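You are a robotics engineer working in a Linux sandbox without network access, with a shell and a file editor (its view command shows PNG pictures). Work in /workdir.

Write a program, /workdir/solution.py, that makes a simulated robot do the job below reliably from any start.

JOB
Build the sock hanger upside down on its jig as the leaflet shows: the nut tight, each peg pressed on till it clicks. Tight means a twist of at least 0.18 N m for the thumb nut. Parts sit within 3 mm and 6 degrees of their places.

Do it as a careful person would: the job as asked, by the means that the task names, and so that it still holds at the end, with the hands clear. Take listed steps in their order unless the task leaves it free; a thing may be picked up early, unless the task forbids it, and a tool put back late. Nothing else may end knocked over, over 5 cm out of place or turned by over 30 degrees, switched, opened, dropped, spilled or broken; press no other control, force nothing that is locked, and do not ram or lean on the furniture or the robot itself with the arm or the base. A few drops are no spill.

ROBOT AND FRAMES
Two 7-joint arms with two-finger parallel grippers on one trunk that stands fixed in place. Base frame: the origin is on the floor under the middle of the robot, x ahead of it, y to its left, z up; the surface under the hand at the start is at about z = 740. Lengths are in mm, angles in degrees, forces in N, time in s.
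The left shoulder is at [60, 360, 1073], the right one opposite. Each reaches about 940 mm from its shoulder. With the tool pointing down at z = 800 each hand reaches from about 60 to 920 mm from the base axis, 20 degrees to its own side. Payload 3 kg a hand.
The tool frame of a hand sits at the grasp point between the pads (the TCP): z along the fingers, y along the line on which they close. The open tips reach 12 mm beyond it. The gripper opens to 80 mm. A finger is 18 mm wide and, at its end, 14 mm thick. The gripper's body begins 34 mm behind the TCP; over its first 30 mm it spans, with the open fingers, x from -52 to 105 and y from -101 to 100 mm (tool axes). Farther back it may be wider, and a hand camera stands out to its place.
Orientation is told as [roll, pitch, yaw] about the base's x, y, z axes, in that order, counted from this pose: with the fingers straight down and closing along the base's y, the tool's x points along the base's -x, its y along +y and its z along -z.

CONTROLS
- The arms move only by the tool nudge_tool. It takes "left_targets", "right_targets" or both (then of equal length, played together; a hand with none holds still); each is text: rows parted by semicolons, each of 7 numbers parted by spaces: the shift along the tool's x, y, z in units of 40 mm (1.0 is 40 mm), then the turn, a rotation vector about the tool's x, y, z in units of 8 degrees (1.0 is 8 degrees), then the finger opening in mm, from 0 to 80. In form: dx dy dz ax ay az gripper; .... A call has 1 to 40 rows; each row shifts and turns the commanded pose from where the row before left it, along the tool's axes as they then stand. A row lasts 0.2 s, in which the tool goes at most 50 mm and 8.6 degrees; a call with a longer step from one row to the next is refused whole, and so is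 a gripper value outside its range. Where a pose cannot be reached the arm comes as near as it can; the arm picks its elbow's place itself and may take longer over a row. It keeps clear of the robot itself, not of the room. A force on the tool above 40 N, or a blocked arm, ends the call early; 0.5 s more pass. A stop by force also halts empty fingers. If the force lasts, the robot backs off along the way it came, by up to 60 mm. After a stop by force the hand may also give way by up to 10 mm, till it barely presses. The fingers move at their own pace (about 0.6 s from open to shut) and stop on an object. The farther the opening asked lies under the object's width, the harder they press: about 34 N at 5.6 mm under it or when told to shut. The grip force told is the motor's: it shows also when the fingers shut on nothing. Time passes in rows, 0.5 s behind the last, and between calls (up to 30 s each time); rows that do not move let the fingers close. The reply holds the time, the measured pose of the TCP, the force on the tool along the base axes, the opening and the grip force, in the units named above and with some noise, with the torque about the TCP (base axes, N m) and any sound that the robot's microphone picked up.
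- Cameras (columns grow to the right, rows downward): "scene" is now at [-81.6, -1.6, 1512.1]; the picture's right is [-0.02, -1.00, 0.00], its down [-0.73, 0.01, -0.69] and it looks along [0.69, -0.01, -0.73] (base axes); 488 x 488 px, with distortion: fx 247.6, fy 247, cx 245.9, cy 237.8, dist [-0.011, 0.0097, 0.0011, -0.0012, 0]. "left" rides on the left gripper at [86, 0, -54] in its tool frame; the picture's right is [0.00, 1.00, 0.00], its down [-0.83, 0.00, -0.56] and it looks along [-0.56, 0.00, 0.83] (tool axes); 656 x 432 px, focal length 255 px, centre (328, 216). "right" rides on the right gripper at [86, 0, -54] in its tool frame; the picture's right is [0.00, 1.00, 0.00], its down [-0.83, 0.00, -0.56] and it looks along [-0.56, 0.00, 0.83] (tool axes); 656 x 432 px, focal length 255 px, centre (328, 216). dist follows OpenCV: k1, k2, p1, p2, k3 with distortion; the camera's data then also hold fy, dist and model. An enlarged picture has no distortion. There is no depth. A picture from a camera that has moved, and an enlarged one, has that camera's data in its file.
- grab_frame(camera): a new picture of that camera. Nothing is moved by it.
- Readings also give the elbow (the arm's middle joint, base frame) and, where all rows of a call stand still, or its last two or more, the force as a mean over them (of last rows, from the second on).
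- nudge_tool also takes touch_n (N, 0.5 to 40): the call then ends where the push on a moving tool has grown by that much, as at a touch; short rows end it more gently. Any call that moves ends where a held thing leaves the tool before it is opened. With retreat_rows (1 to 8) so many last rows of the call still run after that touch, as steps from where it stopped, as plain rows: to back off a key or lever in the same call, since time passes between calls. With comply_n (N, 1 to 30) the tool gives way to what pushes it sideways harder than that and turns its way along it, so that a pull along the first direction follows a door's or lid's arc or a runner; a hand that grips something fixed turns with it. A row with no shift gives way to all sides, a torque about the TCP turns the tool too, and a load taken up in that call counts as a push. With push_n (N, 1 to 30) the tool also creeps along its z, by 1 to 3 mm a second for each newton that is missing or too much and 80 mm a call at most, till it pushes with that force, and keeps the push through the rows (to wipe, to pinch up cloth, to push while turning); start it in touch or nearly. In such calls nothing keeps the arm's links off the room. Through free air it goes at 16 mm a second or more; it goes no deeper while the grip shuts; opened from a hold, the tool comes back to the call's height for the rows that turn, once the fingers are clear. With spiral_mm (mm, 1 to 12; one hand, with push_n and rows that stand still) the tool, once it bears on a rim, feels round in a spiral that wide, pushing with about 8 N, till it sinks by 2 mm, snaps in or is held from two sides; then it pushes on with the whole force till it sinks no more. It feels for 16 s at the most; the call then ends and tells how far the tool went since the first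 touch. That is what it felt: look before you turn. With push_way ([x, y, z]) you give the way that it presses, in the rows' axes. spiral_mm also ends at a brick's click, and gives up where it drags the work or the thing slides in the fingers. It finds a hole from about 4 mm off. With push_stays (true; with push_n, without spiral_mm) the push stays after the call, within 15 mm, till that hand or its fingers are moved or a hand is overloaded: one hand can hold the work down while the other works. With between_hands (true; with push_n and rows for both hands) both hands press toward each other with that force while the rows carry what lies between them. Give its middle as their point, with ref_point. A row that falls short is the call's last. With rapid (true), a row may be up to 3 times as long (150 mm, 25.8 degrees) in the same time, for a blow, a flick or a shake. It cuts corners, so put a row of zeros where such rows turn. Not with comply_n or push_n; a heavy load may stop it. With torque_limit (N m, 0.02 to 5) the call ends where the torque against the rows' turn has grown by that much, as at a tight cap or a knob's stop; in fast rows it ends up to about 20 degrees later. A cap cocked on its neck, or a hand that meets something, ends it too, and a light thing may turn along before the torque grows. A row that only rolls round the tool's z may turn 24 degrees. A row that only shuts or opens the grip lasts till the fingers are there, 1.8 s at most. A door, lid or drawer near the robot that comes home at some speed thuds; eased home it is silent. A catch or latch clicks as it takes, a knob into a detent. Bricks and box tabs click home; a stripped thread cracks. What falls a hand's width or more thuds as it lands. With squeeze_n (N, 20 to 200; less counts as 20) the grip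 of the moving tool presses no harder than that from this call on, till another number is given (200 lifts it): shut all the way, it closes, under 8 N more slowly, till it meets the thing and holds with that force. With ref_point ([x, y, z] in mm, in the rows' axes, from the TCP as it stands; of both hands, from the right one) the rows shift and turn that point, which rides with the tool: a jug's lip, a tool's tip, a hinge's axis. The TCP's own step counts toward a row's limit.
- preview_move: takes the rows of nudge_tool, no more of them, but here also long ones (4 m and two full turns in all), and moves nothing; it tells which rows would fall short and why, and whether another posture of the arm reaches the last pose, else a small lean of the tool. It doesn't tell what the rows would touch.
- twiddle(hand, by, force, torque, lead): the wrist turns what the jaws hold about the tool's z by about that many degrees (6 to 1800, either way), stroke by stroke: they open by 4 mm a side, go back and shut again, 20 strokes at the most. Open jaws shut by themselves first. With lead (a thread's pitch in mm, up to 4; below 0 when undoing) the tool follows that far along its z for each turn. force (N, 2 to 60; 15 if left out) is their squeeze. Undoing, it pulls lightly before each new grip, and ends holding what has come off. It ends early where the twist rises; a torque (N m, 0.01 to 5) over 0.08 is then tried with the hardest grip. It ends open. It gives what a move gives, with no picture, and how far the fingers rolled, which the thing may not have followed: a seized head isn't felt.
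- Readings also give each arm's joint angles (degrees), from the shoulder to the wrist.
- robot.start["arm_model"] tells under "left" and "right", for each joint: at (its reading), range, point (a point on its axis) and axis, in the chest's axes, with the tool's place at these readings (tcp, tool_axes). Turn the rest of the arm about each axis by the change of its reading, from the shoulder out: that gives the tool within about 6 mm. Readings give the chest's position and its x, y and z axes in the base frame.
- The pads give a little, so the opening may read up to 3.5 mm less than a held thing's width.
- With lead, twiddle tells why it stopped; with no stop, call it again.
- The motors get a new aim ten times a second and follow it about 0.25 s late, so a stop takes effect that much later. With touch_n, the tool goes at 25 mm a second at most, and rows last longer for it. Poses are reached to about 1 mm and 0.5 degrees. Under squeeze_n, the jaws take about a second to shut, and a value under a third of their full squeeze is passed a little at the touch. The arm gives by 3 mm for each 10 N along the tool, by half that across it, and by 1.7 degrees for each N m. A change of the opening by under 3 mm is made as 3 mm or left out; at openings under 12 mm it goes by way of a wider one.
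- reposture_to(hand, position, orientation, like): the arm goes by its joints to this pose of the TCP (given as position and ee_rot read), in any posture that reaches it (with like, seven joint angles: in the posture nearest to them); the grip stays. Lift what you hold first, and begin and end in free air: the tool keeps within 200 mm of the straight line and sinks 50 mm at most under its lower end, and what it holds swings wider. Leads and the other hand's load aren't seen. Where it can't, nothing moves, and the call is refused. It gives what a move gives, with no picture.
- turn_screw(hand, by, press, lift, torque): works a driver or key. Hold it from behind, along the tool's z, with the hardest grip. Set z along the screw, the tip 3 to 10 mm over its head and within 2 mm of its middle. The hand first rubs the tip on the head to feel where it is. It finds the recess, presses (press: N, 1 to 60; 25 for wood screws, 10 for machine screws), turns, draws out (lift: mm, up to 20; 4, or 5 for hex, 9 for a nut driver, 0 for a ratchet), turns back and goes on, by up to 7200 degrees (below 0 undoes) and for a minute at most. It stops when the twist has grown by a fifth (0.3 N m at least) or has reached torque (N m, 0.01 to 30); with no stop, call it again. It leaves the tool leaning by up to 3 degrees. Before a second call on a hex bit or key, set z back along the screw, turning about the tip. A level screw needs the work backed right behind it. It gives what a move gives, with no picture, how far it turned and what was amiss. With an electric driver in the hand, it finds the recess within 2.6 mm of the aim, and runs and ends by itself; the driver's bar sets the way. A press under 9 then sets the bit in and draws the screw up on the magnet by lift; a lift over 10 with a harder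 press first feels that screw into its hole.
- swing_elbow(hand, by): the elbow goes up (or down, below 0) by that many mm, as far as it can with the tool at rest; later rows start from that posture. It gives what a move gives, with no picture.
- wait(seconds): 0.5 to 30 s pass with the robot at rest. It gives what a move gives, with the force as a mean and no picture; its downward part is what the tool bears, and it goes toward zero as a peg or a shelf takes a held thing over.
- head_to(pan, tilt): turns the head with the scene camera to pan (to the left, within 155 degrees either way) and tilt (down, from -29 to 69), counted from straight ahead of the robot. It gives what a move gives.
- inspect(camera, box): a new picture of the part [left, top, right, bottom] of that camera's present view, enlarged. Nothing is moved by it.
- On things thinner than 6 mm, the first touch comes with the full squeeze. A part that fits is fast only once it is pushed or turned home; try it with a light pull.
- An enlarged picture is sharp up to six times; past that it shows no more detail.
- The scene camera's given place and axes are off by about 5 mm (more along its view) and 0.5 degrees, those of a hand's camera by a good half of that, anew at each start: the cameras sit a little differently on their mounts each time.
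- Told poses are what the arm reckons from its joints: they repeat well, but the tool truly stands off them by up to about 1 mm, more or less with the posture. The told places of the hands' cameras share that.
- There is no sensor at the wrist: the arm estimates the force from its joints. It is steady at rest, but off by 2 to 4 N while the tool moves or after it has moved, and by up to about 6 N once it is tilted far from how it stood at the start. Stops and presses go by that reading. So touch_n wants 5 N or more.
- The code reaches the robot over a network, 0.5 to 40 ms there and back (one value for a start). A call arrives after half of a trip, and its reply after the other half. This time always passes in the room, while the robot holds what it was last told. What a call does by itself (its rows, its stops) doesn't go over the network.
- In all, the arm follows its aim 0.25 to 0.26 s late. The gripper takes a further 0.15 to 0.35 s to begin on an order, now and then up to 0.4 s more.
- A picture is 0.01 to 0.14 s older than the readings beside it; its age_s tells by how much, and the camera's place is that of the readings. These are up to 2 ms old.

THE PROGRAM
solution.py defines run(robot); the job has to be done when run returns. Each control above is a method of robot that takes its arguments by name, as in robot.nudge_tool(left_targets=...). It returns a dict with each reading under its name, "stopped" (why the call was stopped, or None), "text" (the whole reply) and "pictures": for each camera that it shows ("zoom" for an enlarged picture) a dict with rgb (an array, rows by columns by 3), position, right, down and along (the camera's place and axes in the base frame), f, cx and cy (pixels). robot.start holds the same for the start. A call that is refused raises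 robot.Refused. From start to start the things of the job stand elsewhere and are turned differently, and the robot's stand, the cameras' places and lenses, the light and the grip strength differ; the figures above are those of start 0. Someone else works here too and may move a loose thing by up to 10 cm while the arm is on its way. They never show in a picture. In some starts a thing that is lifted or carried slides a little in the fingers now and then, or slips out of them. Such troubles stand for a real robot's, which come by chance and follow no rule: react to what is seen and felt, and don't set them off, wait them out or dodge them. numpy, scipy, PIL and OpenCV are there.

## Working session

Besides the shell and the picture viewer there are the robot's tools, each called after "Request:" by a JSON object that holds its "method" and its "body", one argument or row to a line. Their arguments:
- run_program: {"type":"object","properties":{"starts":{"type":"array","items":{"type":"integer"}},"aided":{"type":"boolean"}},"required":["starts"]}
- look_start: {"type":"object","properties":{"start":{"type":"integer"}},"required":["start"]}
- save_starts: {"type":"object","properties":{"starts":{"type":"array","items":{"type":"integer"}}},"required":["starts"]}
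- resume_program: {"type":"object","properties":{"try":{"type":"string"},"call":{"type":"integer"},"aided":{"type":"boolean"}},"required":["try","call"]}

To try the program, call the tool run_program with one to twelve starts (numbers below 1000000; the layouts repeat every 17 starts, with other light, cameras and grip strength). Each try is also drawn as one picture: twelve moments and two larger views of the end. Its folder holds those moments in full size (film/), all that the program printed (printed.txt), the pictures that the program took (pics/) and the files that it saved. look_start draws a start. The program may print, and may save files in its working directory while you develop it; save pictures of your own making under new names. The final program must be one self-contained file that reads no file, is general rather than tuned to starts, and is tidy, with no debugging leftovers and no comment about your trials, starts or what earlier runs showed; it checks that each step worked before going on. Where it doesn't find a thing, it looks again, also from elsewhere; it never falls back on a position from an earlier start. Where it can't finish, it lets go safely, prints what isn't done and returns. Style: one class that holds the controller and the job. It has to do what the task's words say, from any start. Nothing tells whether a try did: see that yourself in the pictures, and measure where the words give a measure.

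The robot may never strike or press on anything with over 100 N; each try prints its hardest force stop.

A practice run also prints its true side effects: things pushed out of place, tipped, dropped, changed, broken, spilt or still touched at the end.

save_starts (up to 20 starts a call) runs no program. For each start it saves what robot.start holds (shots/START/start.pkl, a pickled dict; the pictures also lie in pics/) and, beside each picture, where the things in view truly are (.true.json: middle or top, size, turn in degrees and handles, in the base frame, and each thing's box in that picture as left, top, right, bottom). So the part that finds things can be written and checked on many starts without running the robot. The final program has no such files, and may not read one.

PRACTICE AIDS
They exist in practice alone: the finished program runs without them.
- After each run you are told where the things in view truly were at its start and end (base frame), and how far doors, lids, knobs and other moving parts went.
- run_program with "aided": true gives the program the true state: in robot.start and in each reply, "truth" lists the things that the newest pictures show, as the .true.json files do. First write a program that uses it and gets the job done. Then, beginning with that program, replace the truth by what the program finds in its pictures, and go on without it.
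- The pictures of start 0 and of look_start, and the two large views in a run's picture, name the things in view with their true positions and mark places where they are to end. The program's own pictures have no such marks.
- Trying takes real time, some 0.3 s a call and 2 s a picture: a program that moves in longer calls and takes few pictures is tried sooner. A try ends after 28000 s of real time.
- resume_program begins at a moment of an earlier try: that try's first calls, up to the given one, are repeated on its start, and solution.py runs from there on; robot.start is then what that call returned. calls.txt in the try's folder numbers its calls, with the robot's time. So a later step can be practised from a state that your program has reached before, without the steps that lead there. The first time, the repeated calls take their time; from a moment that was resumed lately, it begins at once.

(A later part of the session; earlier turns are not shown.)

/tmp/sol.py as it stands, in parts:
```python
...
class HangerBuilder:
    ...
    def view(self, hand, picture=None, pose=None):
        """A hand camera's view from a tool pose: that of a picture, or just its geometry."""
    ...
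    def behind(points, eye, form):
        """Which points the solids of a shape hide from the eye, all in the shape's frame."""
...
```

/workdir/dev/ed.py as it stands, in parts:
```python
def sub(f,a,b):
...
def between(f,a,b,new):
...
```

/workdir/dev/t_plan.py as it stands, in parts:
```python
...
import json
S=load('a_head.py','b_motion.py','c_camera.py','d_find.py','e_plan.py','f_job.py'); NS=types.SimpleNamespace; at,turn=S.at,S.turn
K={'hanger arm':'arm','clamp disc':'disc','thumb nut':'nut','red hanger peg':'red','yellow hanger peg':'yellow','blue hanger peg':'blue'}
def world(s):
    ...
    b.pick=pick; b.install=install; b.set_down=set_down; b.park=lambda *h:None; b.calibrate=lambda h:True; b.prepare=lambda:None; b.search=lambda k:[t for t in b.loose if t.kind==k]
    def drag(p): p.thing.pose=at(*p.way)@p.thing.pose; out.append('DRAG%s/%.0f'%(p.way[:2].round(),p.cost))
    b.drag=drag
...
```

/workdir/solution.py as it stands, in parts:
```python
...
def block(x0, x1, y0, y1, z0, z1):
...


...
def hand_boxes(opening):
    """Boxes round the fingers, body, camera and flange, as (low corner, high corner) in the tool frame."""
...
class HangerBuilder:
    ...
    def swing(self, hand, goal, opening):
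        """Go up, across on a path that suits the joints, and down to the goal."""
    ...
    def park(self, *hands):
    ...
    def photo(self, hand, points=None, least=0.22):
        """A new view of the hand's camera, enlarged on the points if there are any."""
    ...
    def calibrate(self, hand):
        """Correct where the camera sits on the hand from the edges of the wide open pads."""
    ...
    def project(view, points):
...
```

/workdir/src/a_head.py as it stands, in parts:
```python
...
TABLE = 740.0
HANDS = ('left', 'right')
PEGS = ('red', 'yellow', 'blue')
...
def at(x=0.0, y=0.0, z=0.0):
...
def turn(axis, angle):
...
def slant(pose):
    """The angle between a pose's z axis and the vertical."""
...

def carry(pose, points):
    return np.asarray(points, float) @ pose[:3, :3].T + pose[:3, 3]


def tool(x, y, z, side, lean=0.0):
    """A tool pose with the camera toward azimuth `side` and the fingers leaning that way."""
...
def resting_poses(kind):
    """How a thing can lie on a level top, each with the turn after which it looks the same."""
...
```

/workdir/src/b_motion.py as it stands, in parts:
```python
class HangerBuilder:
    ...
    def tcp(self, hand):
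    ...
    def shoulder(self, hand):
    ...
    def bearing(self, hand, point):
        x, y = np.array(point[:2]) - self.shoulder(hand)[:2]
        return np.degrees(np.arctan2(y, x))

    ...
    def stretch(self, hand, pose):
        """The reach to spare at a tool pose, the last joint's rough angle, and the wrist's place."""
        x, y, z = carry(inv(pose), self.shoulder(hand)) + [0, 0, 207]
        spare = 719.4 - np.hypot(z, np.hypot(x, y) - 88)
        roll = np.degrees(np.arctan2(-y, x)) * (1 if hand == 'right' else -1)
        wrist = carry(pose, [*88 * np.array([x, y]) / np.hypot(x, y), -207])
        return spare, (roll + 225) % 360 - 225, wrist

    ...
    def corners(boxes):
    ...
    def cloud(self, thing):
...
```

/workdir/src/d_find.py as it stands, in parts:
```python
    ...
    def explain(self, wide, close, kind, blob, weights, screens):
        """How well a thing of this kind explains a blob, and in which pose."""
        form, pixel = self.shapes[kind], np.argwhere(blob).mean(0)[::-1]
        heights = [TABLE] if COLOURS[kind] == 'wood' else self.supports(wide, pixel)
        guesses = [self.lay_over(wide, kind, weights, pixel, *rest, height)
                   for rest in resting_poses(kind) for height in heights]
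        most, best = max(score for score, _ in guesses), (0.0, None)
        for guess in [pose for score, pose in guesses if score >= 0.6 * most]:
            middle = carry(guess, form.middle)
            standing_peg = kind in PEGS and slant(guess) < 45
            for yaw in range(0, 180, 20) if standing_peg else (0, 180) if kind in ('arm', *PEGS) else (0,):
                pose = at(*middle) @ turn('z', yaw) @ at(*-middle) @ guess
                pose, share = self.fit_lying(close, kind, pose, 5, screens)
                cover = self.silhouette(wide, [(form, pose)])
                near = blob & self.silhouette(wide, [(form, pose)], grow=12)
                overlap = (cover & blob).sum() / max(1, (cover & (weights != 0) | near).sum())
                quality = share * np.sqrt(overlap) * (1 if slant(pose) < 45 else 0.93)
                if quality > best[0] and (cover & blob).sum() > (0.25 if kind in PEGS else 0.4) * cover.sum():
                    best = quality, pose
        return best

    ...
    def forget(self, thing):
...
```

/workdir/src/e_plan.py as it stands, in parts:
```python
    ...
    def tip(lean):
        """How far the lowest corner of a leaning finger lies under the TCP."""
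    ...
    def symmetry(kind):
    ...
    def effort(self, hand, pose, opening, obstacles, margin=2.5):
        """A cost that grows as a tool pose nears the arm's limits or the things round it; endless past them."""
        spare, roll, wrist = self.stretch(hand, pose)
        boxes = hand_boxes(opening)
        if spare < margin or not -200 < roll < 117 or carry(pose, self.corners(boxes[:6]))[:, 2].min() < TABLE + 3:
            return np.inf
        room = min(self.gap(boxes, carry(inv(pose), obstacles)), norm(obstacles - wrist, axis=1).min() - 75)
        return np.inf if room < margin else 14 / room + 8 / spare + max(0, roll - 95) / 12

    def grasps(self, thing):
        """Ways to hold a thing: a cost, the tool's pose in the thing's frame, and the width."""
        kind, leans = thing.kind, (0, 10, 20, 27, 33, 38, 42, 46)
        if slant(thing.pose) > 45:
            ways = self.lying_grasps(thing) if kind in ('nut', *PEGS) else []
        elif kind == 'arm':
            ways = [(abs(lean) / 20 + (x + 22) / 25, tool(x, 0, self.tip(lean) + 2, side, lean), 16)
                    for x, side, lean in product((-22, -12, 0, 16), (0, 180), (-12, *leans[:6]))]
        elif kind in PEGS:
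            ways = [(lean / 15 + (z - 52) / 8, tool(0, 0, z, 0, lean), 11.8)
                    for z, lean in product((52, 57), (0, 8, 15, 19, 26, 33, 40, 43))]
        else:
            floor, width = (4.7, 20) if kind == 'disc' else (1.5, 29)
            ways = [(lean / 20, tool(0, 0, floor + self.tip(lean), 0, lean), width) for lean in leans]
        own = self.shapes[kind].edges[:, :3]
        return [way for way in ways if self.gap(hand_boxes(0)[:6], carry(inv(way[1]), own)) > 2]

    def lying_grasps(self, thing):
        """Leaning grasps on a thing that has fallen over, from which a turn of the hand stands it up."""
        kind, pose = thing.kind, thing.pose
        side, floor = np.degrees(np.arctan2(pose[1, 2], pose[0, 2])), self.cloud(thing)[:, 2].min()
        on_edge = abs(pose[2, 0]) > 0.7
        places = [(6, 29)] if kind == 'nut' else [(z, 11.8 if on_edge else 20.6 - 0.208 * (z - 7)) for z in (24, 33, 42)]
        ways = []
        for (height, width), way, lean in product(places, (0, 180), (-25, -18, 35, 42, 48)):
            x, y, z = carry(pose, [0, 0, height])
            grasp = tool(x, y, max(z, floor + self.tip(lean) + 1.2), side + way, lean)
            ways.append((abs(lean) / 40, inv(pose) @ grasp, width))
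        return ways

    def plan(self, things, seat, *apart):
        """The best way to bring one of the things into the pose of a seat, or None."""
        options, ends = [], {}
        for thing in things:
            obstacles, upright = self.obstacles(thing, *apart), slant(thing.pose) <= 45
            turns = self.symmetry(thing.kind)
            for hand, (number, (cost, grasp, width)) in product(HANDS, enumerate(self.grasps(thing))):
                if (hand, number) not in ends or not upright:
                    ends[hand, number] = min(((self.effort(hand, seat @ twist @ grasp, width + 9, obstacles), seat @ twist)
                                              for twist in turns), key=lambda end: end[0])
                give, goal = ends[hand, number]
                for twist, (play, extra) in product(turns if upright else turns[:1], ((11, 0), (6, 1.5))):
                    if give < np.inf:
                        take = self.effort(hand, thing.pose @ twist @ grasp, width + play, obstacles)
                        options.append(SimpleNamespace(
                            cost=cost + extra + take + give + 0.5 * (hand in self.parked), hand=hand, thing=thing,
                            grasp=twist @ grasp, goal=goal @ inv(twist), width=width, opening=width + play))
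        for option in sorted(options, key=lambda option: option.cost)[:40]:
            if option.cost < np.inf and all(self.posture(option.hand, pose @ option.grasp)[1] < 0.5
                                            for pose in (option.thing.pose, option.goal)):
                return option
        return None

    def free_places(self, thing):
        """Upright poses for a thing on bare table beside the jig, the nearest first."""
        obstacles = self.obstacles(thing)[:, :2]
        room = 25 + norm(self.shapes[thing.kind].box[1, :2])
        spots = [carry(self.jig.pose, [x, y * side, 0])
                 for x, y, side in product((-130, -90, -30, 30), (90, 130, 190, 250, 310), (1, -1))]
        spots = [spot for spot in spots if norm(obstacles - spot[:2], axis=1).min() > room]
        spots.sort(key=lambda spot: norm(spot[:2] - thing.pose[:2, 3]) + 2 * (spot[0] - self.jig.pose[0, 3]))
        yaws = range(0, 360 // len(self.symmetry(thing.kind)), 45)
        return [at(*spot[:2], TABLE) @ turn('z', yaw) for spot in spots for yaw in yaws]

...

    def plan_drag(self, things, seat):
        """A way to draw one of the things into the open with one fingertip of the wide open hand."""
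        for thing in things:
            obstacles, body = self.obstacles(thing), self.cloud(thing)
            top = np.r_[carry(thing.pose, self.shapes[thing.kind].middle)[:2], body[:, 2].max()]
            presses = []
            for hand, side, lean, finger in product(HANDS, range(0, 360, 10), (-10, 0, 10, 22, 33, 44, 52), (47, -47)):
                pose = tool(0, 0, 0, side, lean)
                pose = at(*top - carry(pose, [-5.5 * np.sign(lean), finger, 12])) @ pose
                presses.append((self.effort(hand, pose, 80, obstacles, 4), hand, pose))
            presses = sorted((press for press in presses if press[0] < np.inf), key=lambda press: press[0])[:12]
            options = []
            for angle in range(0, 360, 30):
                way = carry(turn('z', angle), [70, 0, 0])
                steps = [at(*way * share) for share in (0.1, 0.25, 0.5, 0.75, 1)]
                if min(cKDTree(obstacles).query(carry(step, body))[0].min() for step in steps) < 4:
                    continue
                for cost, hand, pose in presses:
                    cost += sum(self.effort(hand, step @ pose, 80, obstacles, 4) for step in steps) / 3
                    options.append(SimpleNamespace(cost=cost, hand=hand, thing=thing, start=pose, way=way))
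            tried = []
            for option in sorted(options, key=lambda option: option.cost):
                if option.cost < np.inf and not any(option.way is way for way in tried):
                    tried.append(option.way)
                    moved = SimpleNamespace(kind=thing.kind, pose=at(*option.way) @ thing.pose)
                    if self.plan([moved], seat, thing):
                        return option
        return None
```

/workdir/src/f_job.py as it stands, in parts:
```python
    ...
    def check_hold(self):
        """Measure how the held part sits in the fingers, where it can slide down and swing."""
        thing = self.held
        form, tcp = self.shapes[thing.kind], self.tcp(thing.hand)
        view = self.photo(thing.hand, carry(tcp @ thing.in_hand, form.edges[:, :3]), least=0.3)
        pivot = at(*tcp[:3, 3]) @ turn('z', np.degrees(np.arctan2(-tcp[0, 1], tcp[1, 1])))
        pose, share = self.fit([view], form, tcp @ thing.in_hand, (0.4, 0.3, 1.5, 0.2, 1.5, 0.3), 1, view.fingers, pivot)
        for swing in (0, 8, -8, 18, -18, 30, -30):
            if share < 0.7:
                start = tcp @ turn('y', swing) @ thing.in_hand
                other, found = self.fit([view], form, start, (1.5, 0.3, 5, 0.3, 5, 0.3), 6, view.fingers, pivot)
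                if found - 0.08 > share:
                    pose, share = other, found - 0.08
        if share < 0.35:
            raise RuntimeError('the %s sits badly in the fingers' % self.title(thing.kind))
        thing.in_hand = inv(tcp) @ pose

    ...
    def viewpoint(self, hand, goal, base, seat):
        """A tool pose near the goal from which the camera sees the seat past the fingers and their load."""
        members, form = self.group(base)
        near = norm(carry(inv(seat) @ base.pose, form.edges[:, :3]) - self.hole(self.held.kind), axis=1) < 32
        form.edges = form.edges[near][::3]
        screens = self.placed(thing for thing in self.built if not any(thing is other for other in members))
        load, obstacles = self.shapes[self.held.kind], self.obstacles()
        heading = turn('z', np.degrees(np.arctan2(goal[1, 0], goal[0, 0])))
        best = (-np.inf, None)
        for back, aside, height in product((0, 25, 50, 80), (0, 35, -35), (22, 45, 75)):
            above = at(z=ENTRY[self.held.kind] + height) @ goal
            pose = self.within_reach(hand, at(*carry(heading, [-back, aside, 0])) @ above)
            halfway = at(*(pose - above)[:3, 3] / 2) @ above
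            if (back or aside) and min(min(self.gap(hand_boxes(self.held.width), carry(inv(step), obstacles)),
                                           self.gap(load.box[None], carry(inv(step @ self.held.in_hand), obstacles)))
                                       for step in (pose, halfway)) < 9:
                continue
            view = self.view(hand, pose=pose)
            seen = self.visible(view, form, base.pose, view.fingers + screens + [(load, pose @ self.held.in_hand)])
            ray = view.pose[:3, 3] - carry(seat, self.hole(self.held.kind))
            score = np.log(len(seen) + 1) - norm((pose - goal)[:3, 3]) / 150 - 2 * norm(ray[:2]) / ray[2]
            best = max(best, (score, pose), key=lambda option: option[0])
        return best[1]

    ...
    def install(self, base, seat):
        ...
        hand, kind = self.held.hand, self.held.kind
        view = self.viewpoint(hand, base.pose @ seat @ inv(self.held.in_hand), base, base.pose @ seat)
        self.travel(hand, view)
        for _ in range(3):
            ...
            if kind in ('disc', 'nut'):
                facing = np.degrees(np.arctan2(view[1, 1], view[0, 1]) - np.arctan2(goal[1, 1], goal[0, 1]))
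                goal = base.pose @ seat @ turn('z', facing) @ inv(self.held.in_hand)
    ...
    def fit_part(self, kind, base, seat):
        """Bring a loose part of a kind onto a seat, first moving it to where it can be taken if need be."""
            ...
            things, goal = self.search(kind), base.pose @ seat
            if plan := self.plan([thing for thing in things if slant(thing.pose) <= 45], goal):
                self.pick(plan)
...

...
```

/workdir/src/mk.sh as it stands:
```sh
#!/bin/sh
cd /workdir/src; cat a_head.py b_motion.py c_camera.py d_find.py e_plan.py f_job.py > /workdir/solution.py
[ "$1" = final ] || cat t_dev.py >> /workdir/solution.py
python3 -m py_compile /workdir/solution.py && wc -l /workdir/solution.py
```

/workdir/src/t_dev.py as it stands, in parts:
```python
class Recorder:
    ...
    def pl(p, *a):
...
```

View /tmp/m.png

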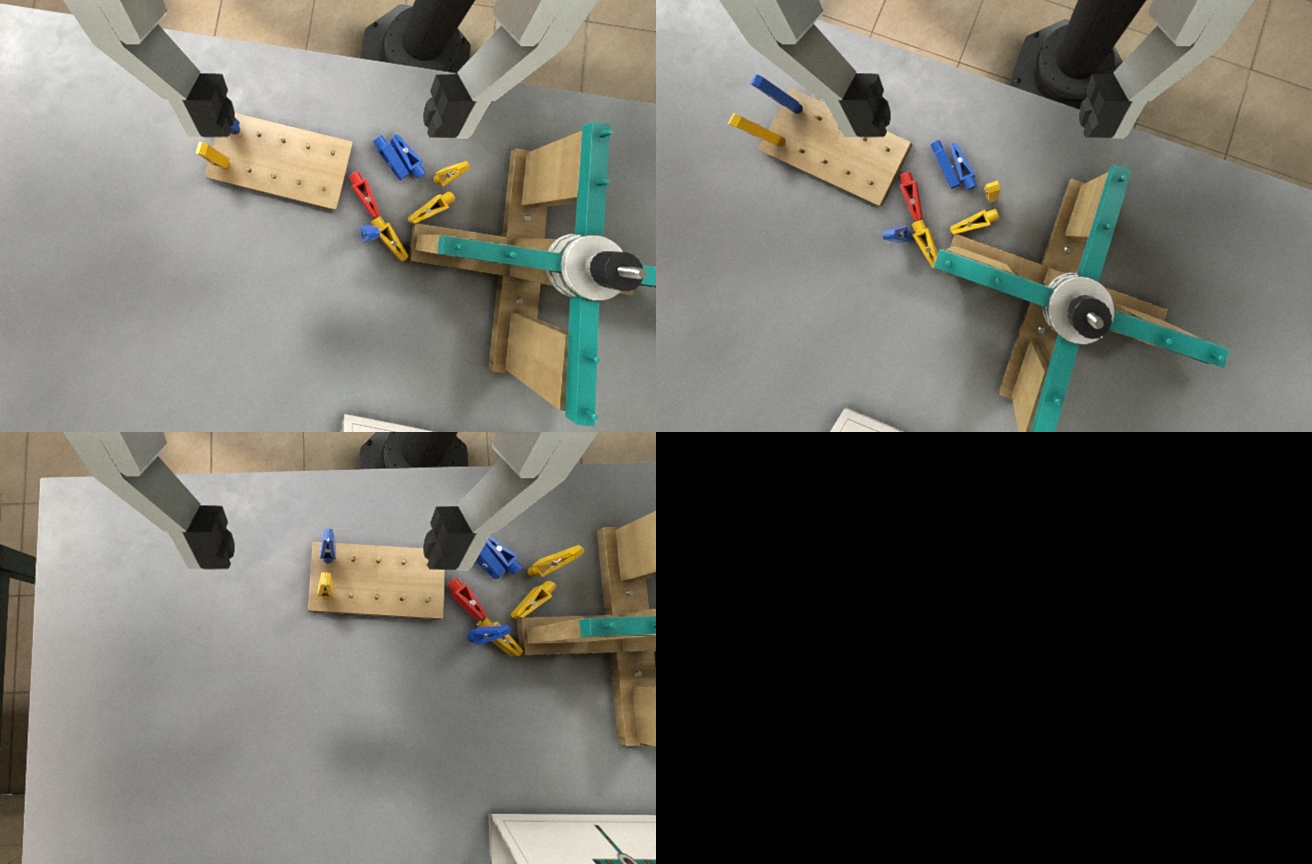

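```bash
cd /workdir/dev; python3 - <<'E'
from ed import *
sub('e_plan.py',"""        if spare < margin or not -200 < roll < 117 or carry(pose, self.corners(boxes[:6]))[:, 2].min() < TABLE + 3:
""","""        lowest = min(carry(pose, self.corners(boxes[:6]))[:, 2].min(), wrist[2] - 72)
        if spare < margin or not -200 < roll < 117 or lowest < TABLE + 3:
""")
sub('e_plan.py',"""        if slant(thing.pose) > 45:
            ways = self.lying_grasps(thing) if kind in ('nut', *PEGS) else []""","""        if fallen(thing.pose):
            ways = self.lying_grasps(thing)""")
between('e_plan.py',"    def lying_grasps","    def plan(self",'''    def lying_grasps(self, thing):
        """Level grasps on a thing that has fallen over; from the leaning ones a turn of the hand stands it up."""
        kind, pose, leans = thing.kind, thing.pose, (0, -12, 15, 30)
        if kind == 'arm':
            axis, places = pose[:3, 0], [((x, 0, 5), 10) for x in (-12, -30, 27)]
        elif kind in PEGS:
            axis, leans = pose[:3, 2], leans + (-25, -19, 42, 49)
            places = [((0, 0, z), 11.8 if abs(pose[2, 0]) > 0.7 else 21.6 - 0.208 * z) for z in (25, 35, 45)]
        else:
            axis, places, leans = pose[:3, 2], [((0, 0, 6), 29)] * (kind == 'nut'), leans + (-25, 49)
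        ways = []
        for (place, width), way, lean in product(places, (0, 180), leans):
            x, y, z = carry(pose, place)
            grasp = tool(x, y, max(z, z - 5 + self.tip(lean)), azimuth(axis) + way, lean)
            ways.append((abs(lean) / 40, inv(pose) @ grasp, width))
        return ways

    def can_take(self, thing, *apart):
        obstacles = self.obstacles(thing, *apart)
        turns = self.symmetry(thing.kind)[:1 if fallen(thing.pose) else None]
        return any(self.effort(hand, thing.pose @ twist @ grasp, width + 6, obstacles) < np.inf
                   for hand, twist, (_, grasp, width) in product(HANDS, turns, self.grasps(thing)))

''')
sub('e_plan.py',"slant(thing.pose) <= 45","not fallen(thing.pose)")
between('e_plan.py',"    def free_places","    def plan_drag",'''    def free_places(self, thing, attitude=np.eye(4)):
        """Poses for a thing, upright or in a given attitude, on bare table beside the jig; the nearest first."""
        form, obstacles = self.shapes[thing.kind], self.obstacles(thing)[:, :2]
        body = carry(attitude, form.edges[:, :3])
        rest = at(*-carry(attitude, form.middle)[:2], -body[:, 2].min()) @ attitude
        room = 25 + norm(carry(rest, form.edges[:, :3])[:, :2], axis=1).max()
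        spots = [carry(self.jig.pose, [x, y * side, 0])
                 for x, y, side in product((-130, -90, -30, 30), (90, 130, 190, 250, 310, 380), (1, -1))]
        spots = [spot for spot in spots if norm(obstacles - spot[:2], axis=1).min() > room]
        spots.sort(key=lambda spot: norm(spot[:2] - thing.pose[:2, 3]) + 2 * (spot[0] - self.jig.pose[0, 3]))
        yaws = range(0, 360 if fallen(attitude) else 360 // len(self.symmetry(thing.kind)), 45)
        return [at(*spot[:2], TABLE) @ turn('z', yaw) @ rest for spot in spots[:12] for yaw in yaws]

    def plan_upright(self, thing, seat, *apart):
        """A way to stand a thing where it can be taken to the seat."""
        for place in self.free_places(thing):
            first = self.plan([thing], place, *apart)
            if first and self.plan([SimpleNamespace(kind=thing.kind, pose=first.goal)], seat, thing, *apart):
                return first
        return None

    def plan_detour(self, things, seat):
        """A way to stand one of the things in the open, or else to lay a fallen one where it can be righted."""
        things = [thing for thing in things if self.can_take(thing)]
        for thing in things:
            if not (thing.kind == 'arm' and fallen(thing.pose)) and (first := self.plan_upright(thing, seat)):
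                return first
        for thing in things:
            rests = [rest for rest, _ in resting_poses(thing.kind) if fallen(rest)]
            rest = max(rests + [turn('z', 0)], key=lambda rest: abs(rest[2, :3] @ thing.pose[2, :3]))
            for place in self.free_places(thing, thing.pose) if fallen(thing.pose) else ():
                first = self.plan([thing], place)
                if first and (thing.kind == 'arm' or self.plan_upright(SimpleNamespace(kind=thing.kind, pose=place), seat, thing)):
                    return first
        return None

''')
sub('e_plan.py',"""            rests = [rest for rest, _ in resting_poses(thing.kind) if fallen(rest)]
            rest = max(rests + [turn('z', 0)], key=lambda rest: abs(rest[2, :3] @ thing.pose[2, :3]))
""","")
sub('e_plan.py',"                    if self.plan([moved], seat, thing):","                    if self.can_take(moved, thing) if fallen(thing.pose) else self.plan([moved], seat, thing):")
sub('a_head.py','''def carry(pose, points):''','''def fallen(pose):
    return slant(pose) > 45


def azimuth(vector):
    return np.degrees(np.arctan2(vector[1], vector[0]))


def carry(pose, points):''')
sub('d_find.py',"slant(guess) < 45","not fallen(guess)")
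sub('d_find.py',"(1 if slant(pose) < 45 else 0.93)","(0.93 if fallen(pose) else 1)")
sub('f_job.py',"slant(thing.pose) <= 45","not fallen(thing.pose)")
sub('b_motion.py',"""        x, y = np.array(point[:2]) - self.shoulder(hand)[:2]
        return np.degrees(np.arctan2(y, x))""","""        return azimuth(np.array(point[:2]) - self.shoulder(hand)[:2])""")
sub('b_motion.py',"np.degrees(np.arctan2(-y, x))","azimuth((x, -y))")
sub('f_job.py',"np.degrees(np.arctan2(-tcp[0, 1], tcp[1, 1]))","azimuth(tcp[:2, 1]) - 90")
sub('f_job.py',"np.degrees(np.arctan2(goal[1, 0], goal[0, 0]))","azimuth(goal[:2, 0])")
sub('f_job.py',"np.degrees(np.arctan2(view[1, 1], view[0, 1]) - np.arctan2(goal[1, 1], goal[0, 1]))","azimuth(view[:2, 1]) - azimuth(goal[:2, 1])")
E
cat > t_lie.py <<'E'
from t_plan import *
rng=np.random.default_rng(int(sys.argv[1]))
for n in range(int(sys.argv[2])):
    s=rng.integers(17); b=world(s); hub=b.hub
    for a in (270,90,0,180): b.built.append(NS(kind='arm',pose=hub.pose@turn('z',a)@at(69),parent=hub))
    b.built+= [NS(kind='disc',pose=hub.pose@at(z=10),parent=hub),NS(kind='nut',pose=hub.pose@at(z=22),parent=hub),NS(kind='red',pose=hub.pose@at(z=36),parent=hub)]
    pegs=[t for t in b.loose if t.kind in S.PEGS]; c=np.mean([t.pose[:2,3] for t in pegs],0)
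    board=NS(kind='board',pose=at(*c,740)@turn('z',S.azimuth(pegs[0].pose[:2,0])))
    k=rng.integers(1,9); order=sorted(pegs,key=lambda t:S.PEGS.index(t.kind)); b.loose=[board]+order[k+1:]; me=order[k]
    for i in range(k-1):
        arm=b.built[2+i%4]; b.built.append(NS(kind='yellow',pose=arm.pose@at((5,49)[i//4],0,10),parent=arm))
    seat=b.built[2+(k-1)%4].pose@at((5,49)[(k-1)//4],0,10)
    form=b.shapes['red']
    while True:
        p=me.pose[:2,3]+rng.random()*0.6*(hub.pose[:2,3]-me.pose[:2,3])+rng.normal(0,30,2)
        on=(abs(S.carry(S.inv(board.pose),[*p,0]))[:2]<(80,42)).all()
        rest=S.resting_poses('red')[1+(rng.random()<0.2)][0]
        t=NS(kind=me.kind,pose=at(*p,750 if on else 740)@turn('z',rng.random()*360)@rest@at(z=-28))
        O=np.vstack([b.cloud(o) for o in b.built+b.loose if not(on and o is board)])
        if S.cKDTree(O).query(b.cloud(t))[0].min()>2 and not b.behind(b.cloud(t)-b.jig.pose[:3,3],np.array([0,0,5000.]),b.shapes['jig']).any(): break
    b.loose.append(t); out=[]; t0=time.time()
    def pick(p): b.forget(p.thing); b.held=p.thing; out.append('%s%d>%d:%.0f'%(p.hand[0].upper(),round(180-S.slant(p.thing.pose@p.grasp)),round(180-S.slant(p.goal@p.grasp)),p.cost))
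    def set_down(pl): t=b.held; b.held=None; t.pose=pl; b.loose.append(t); out.append(('LAY' if S.fallen(pl) else 'STAND')+str(pl[:2,3].round()))
    def drag(p): p.thing.pose=at(*p.way)@p.thing.pose; out.append('DRAG%s/%.0f'%(p.way[:2].round(),p.cost))
    b.pick=pick; b.set_down=set_down; b.drag=drag; b.install=lambda *a:out.append('ok'); b.search=lambda k:[t]
    try: b.fit_part(t.kind,hub,S.inv(hub.pose)@seat)
    except RuntimeError as e: out.append(str(e))
    print(s,k,p.round(),'board' if on else '','%.0fs'%(time.time()-t0),*out,flush=True)
E
export OMP_NUM_THREADS=1; (timeout 400 python3 t_lie.py 1 20 > /tmp/p1.txt 2>&1 & timeout 400 python3 t_lie.py 2 20 > /tmp/p2.txt 2>&1; wait); cat /tmp/p1.txt /tmp/p2.txt | cut -c1-200
```

```text
8 5 [ 732. -144.]  10s DRAG[ -0. -70.]/2 R42>42:3 LAY[ 671. -414.] R12>78:2 STAND[ 645. -400.] R0>0:1 ok
4 7 [ 696. -250.] board 0s R25>65:6 STAND[ 645. -150.] R40>40:6 ok
6 4 [ 796. -205.] board 1s no way was found to take the yellow peg
1 8 [ 650. -167.]  1s R12>78:3 STAND[ 645. -150.] R0>0:1 ok
5 8 [ 790. -198.]  1s R19>71:3 STAND[ 645. -150.] R0>0:1 ok
7 6 [ 740. -151.]  18s DRAG[-70.   0.]/3 R49>49:5 LAY[ 626. -172.] L12>78:2 STAND[ 645. -150.] L0>0:2 ok
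11 5 [ 748. -181.]  3s DRAG[-70.   0.]/2 L19>71:2 STAND[ 645. -150.] R0>0:1 ok
14 2 [ 788. -173.]  2s DRAG[-61. -35.]/2 R12>78:2 STAND[ 645. -210.] L15>15:4 ok
14 8 [ 813. -287.] board 1s R25>65:3 STAND[ 645. -270.] R0>0:1 ok
7 7 [ 742. -289.] board 0s R25>65:7 STAND[ 645. -210.] R40>40:6 ok
15 1 [ 678. -210.] board 2s no way was found to take the yellow peg
13 7 [ 707. -194.] board 16s R15>15:8 LAY[658. -85.] R25>65:2 STAND[ 645. -110.] R43>43:6 ok
9 4 [ 691. -254.] board 1s no way was found to take the yellow peg
13 4 [ 745. -221.] board 1s no way was found to take the yellow peg
2 6 [ 697. -218.] board 11s R12>12:6 LAY[670. -96.] R12>78:1 STAND[ 645. -110.] L15>15:3 ok
3 5 [ 797. -198.]  1s no way was found to take the blue peg
12 5 [ 770. -248.] board 1s no way was found to take the blue peg
15 7 [ 703. -188.] board 8s R0>0:3 LAY[ 653. -428.] R12>78:2 STAND[ 645. -400.] R40>40:8 ok
10 7 [ 787. -223.]  2s DRAG[-70.   0.]/2 R25>65:2 STAND[ 645. -210.] R40>40:6 ok
10 5 [ 789. -192.]  6s DRAG[-70.   0.]/2 R0>0:2 LAY[ 646. -239.] R12>78:3 STAND[ 645. -210.] R0>0:1 ok
14 3 [ 892. -328.]  1s no way was found to take the yellow peg
4 2 [ 742. -203.]  12s DRAG[-61.  35.]/2 R15>15:4 LAY[ 661. -174.] L12>78:2 STAND[ 645. -150.] L0>0:2 ok
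9 6 [ 671. -219.] board 1s L25>65:4 STAND[ 645. -150.] L0>0:2 ok
8 7 [659. -91.]  21s R0>0:3 LAY[645.  81.] L12>78:2 STAND[645.  70.] R43>43:6 ok
1 6 [ 715. -178.]  7s R0>0:3 LAY[ 652. -178.] L19>77:2 STAND[ 645. -150.] L0>0:2 ok
8 6 [688. -84.]  9s DRAG[-70.   0.]/3 L30>30:4 LAY[640.  41.] L12>78:2 STAND[645.  70.] L43>43:5 ok
13 5 [ 700. -177.] board 2s no way was found to take the blue peg
4 4 [ 777. -210.]  6s DRAG[ 35. -61.]/4 R0>0:2 LAY[ 674. -150.] L12>78:2 STAND[ 645. -150.] R0>0:1 ok
0 5 [ 774. -256.] board 1s no way was found to take the blue peg
16 5 [ 737. -334.] board 3s R19>19:7 LAY[ 643. -182.] R12>78:4 STAND[ 645. -210.] R0>0:2 ok
0 3 [ 723. -381.] board 1s no way was found to take the yellow peg
4 3 [ 725. -396.] board 0s R49>41:7 STAND[ 645. -150.] R19>19:6 ok
14 2 [ 802. -347.] board 1s no way was found to take the yellow peg
11 8 [ 772. -211.]  4s R12>12:2 LAY[ 664. -232.] R19>71:2 STAND[ 645. -210.] R0>0:1 ok
16 1 [ 726. -154.]  4s R30>30:3 LAY[650. -82.] R25>65:2 STAND[ 645. -110.] R43>43:5 ok
6 5 [ 807. -242.] board 1s no way was found to take the blue peg
0 8 [ 713. -223.]  1s R19>71:2 STAND[ 645. -210.] R0>0:1 ok
9 1 [ 729. -175.]  3s DRAG[-70.   0.]/2 L12>78:2 STAND[ 645. -150.] R0>0:1 ok
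6 6 [820. -87.]  2s no way was found to take the blue peg
0 8 [ 675. -198.]  1s R12>78:3 STAND[ 645. -210.] R0>0:1 ok
```

```bash
cd /workdir/runs; python3 - <<'E'
from PIL import Image
import glob
fs=['025_start5/film/07_283s.png','025_start5/film/08_469s.png','025_start5/film/09_676s.png','025_start5/film/10_837s.png']
W=Image.new('RGB',(1200,900))
for k,f in enumerate(fs):
    im=Image.open(f); print(im.size); w,h=im.size
    W.paste(im.crop((int(w*.25),int(h*.17),int(w*.8),int(h*.58))).resize((600,450),Image.LANCZOS),((k%2)*600,(k//2)*450))
W.save('/tmp/m.png')
E
```

```text
(640, 400)
(640, 400)
(640, 400)
(640, 400)
```

View /tmp/m.png

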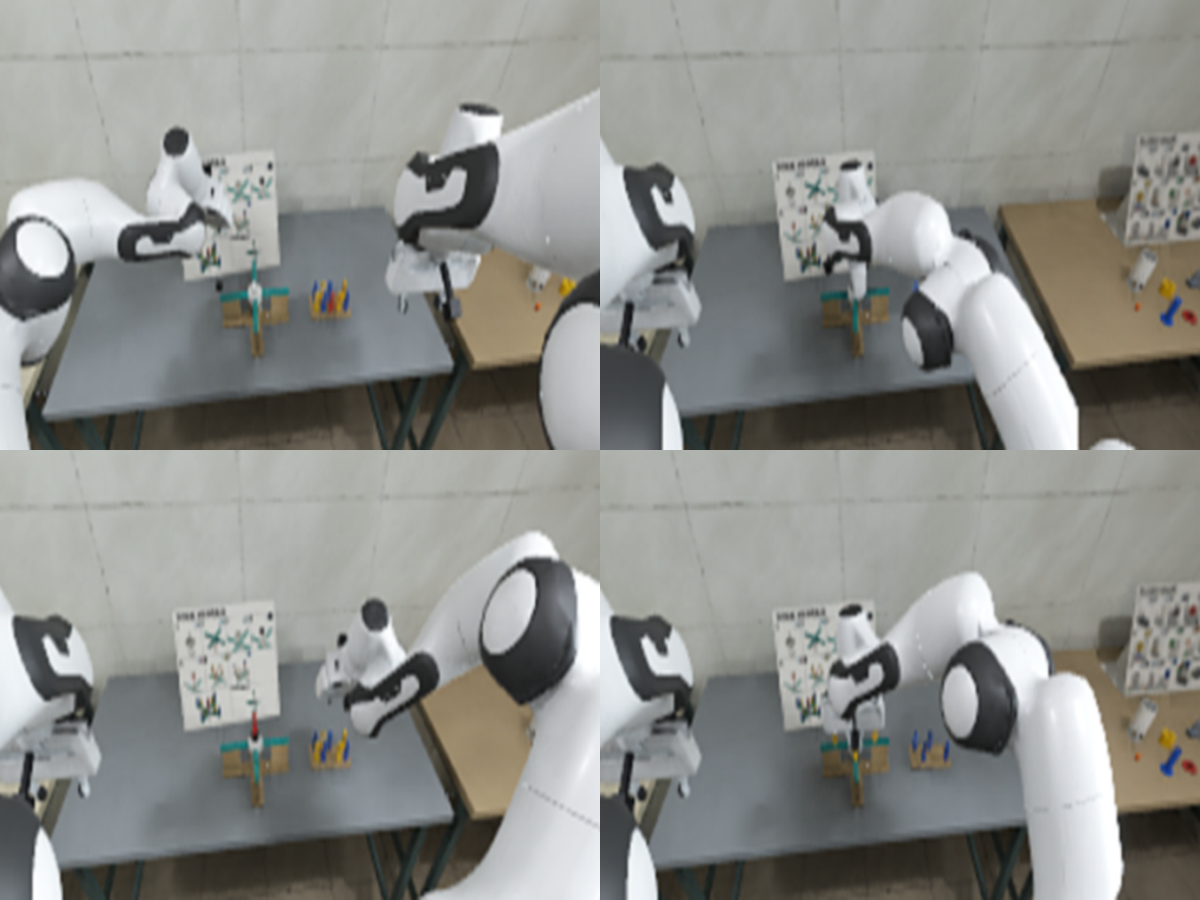

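```bash
cd /workdir/src; cat > t_exp.py <<'E'


def job(b, note):
    b.park(*HANDS)
    r = b.robot
    for hand in HANDS: b.calibrate(hand)
    cam = at(600, -170, 1010) @ turn('z', 90) @ tool(0, 0, 0, 0, 0) @ turn('y', 0)
    b.swing('right', tool(600, -230, 1000, 270, 50), 80)
    for k, side in enumerate((180, 225, 270, 135)):
        b.swing('left', tool(600, 130, 930, side), 80)
        v = b.photo('right'); im = np.ascontiguousarray(v.image.clip(0, 255).astype(np.uint8)); T = b.tcp('left')
        im = cv2.resize(im, None, fx=2, fy=2, interpolation=cv2.INTER_CUBIC)
        for box in hand_boxes(80)[:6]:
            P = (b.project(v, carry(T, block(*box.T.ravel()))) * 2).round().astype(int)
            for i in range(8):
                for j in (1, 2, 4):
                    if not i & j: cv2.line(im, tuple(P[i]), tuple(P[i | j]), (255, 0, 255), 1)
        cv2.imwrite('hand%d.png' % k, im[::-1, ::-1, ::-1])
E
./mk.sh; cat t_exp.py >> ../solution.py
```

```text
1329 /workdir/solution.py
```

Request:
{"method": "run_program", "body": {
  "starts": [0],
  "aided": true
}}

```text
start 0: the program ran to its end; ended at 30 s after 22 calls; force stops 0; side effects: none; picture: runs/028_start0/film.png
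truly, at the start (base frame, mm): hanger arm middle [607.0, 252.0, 749.0], turned -80.0 degrees; hanger arm middle [699.0, 127.0, 749.0], turned -76.0 degrees; hanger arm middle [746.0, 263.0, 749.0], turned -90.0 degrees; hanger arm middle [803.0, 126.0, 749.0], turned -82.0 degrees; clamp disc middle [881.0, 286.0, 746.0], turned -101.0 degrees; yellow hanger peg middle [765.0, -262.0, 779.0], turned -117.0 degrees; blue hanger peg middle [777.0, -335.0, 779.0], turned -117.0 degrees; yellow hanger peg middle [724.0, -342.0, 779.0], turned -117.0 degrees; blue hanger peg middle [805.0, -282.0, 779.0], turned -117.0 degrees; yellow hanger peg middle [750.0, -389.0, 779.0], turned -117.0 degrees; blue hanger peg middle [752.0, -288.0, 779.0], turned -117.0 degrees; yellow hanger peg middle [791.0, -308.0, 779.0], turned -117.0 degrees; blue hanger peg middle [711.0, -369.0, 779.0], turned -117.0 degrees; thumb nut middle [895.0, 129.0, 746.0], turned -77.0 degrees; red hanger peg middle [738.0, -315.0, 779.0], turned -117.0 degrees; hanger hub middle [775.0, -20.0, 806.0], turned -90.0 degrees
truly, at the end (base frame, mm): hanger arm middle [607.0, 252.0, 749.0], turned -80.0 degrees; hanger arm middle [699.0, 127.0, 749.0], turned -76.0 degrees; hanger arm middle [746.0, 263.0, 749.0], turned -90.0 degrees; hanger arm middle [803.0, 126.0, 749.0], turned -82.0 degrees; clamp disc middle [881.0, 286.0, 746.0], turned -101.0 degrees; yellow hanger peg middle [765.0, -262.0, 779.0], turned -117.0 degrees; blue hanger peg middle [777.0, -335.0, 779.0], turned -117.0 degrees; yellow hanger peg middle [724.0, -342.0, 779.0], turned -117.0 degrees; blue hanger peg middle [805.0, -282.0, 779.0], turned -117.0 degrees; yellow hanger peg middle [750.0, -389.0, 779.0], turned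 -117.0 degrees; blue hanger peg middle [752.0, -288.0, 779.0], turned -117.0 degrees; yellow hanger peg middle [791.0, -308.0, 779.0], turned -117.0 degrees; blue hanger peg middle [711.0, -369.0, 779.0], turned -117.0 degrees; thumb nut middle [895.0, 129.0, 746.0], turned -77.0 degrees; red hanger peg middle [738.0, -315.0, 779.0], turned -117.0 degrees; hanger hub middle [775.0, -20.0, 806.0], turned -90.0 degrees
```

```bash
cd /workdir/runs/028_start0; cat printed.txt | tail -3; python3 - <<'E'
from PIL import Image
W=Image.new('RGB',(1400,1100))
for k in range(4):
    im=Image.open('hand%d.png'%k); print(im.size)
    W.paste(im.crop((306,150,1006,700)),((k%2)*700,(k//2)*550))
W.save('/tmp/m.png')
E
```

```text
(1312, 864)
(1312, 864)
(1312, 864)
(1312, 864)
```

View /tmp/m.png

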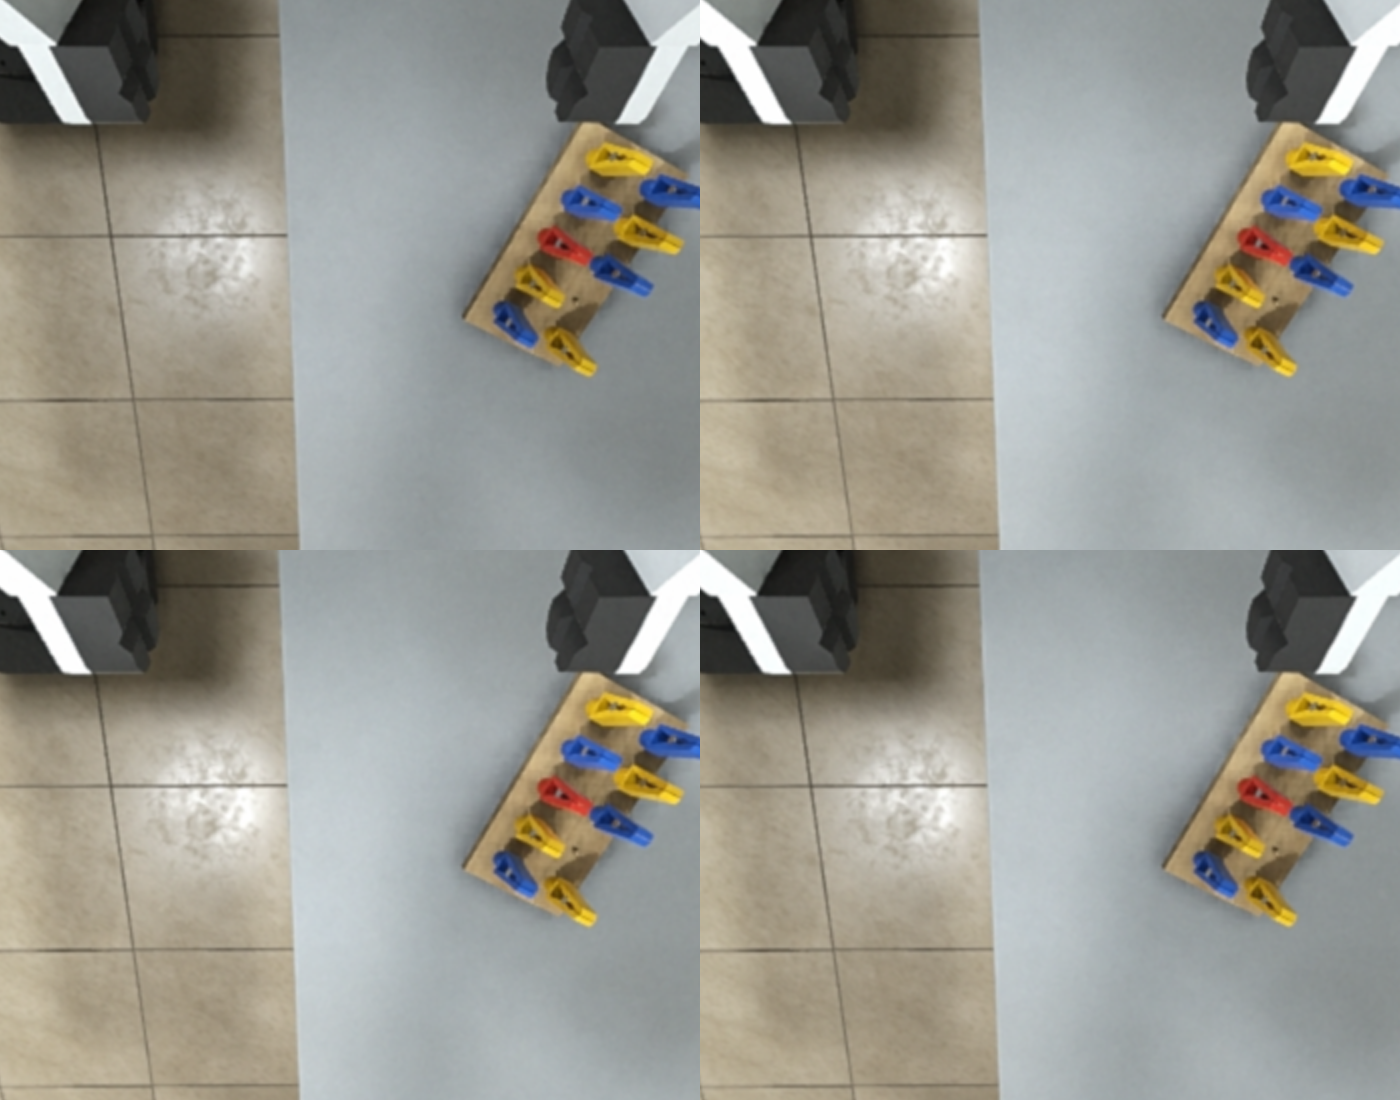

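```bash
cd /workdir/src; sed -i 's/tool(600, -230, 1000, 270, 50)/tool(600, -110, 1010, 270, -45)/; s/tool(600, 130, 930, side)/tool(600, 150, 900, side)/' t_exp.py; ./mk.sh; cat t_exp.py >> ../solution.py
```

```text
1329 /workdir/solution.py
```

Request:
{"method": "run_program", "body": {
  "starts": [0],
  "aided": true
}}

```text
start 0: the program ran to its end; ended at 30 s after 22 calls; force stops 0; side effects: none; picture: runs/029_start0/film.png
truly, at the start (base frame, mm): hanger arm middle [607.0, 252.0, 749.0], turned -80.0 degrees; hanger arm middle [699.0, 127.0, 749.0], turned -76.0 degrees; hanger arm middle [746.0, 263.0, 749.0], turned -90.0 degrees; hanger arm middle [803.0, 126.0, 749.0], turned -82.0 degrees; clamp disc middle [881.0, 286.0, 746.0], turned -101.0 degrees; yellow hanger peg middle [765.0, -262.0, 779.0], turned -117.0 degrees; blue hanger peg middle [777.0, -335.0, 779.0], turned -117.0 degrees; yellow hanger peg middle [724.0, -342.0, 779.0], turned -117.0 degrees; blue hanger peg middle [805.0, -282.0, 779.0], turned -117.0 degrees; yellow hanger peg middle [750.0, -389.0, 779.0], turned -117.0 degrees; blue hanger peg middle [752.0, -288.0, 779.0], turned -117.0 degrees; yellow hanger peg middle [791.0, -308.0, 779.0], turned -117.0 degrees; blue hanger peg middle [711.0, -369.0, 779.0], turned -117.0 degrees; thumb nut middle [895.0, 129.0, 746.0], turned -77.0 degrees; red hanger peg middle [738.0, -315.0, 779.0], turned -117.0 degrees; hanger hub middle [775.0, -20.0, 806.0], turned -90.0 degrees
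truly, at the end (base frame, mm): hanger arm middle [607.0, 252.0, 749.0], turned -80.0 degrees; hanger arm middle [699.0, 127.0, 749.0], turned -76.0 degrees; hanger arm middle [746.0, 263.0, 749.0], turned -90.0 degrees; hanger arm middle [803.0, 126.0, 749.0], turned -82.0 degrees; clamp disc middle [881.0, 286.0, 746.0], turned -101.0 degrees; yellow hanger peg middle [765.0, -262.0, 779.0], turned -117.0 degrees; blue hanger peg middle [777.0, -335.0, 779.0], turned -117.0 degrees; yellow hanger peg middle [724.0, -342.0, 779.0], turned -117.0 degrees; blue hanger peg middle [805.0, -282.0, 779.0], turned -117.0 degrees; yellow hanger peg middle [750.0, -389.0, 779.0], turned -117.0 degrees; blue hanger peg middle [752.0, -288.0, 779.0], turned -117.0 degrees; yellow hanger peg middle [791.0, -308.0, 779.0], turned -117.0 degrees; blue hanger peg middle [711.0, -369.0, 779.0], turned -117.0 degrees; thumb nut middle [895.0, 129.0, 746.0], turned -77.0 degrees; red hanger peg middle [738.0, -315.0, 779.0], turned -117.0 degrees; hanger hub middle [775.0, -20.0, 806.0], turned -90.0 degrees
```

```bash
cd /workdir/runs/029_start0; python3 - <<'E'
from PIL import Image
W=Image.new('RGB',(1200,1100))
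for k in range(4):
    im=Image.open('hand%d.png'%k)
    W.paste(im.crop((356,200,956,750)),((k%2)*600,(k//2)*550))
W.save('/tmp/m.png')
E
```

```text
(no output)
```

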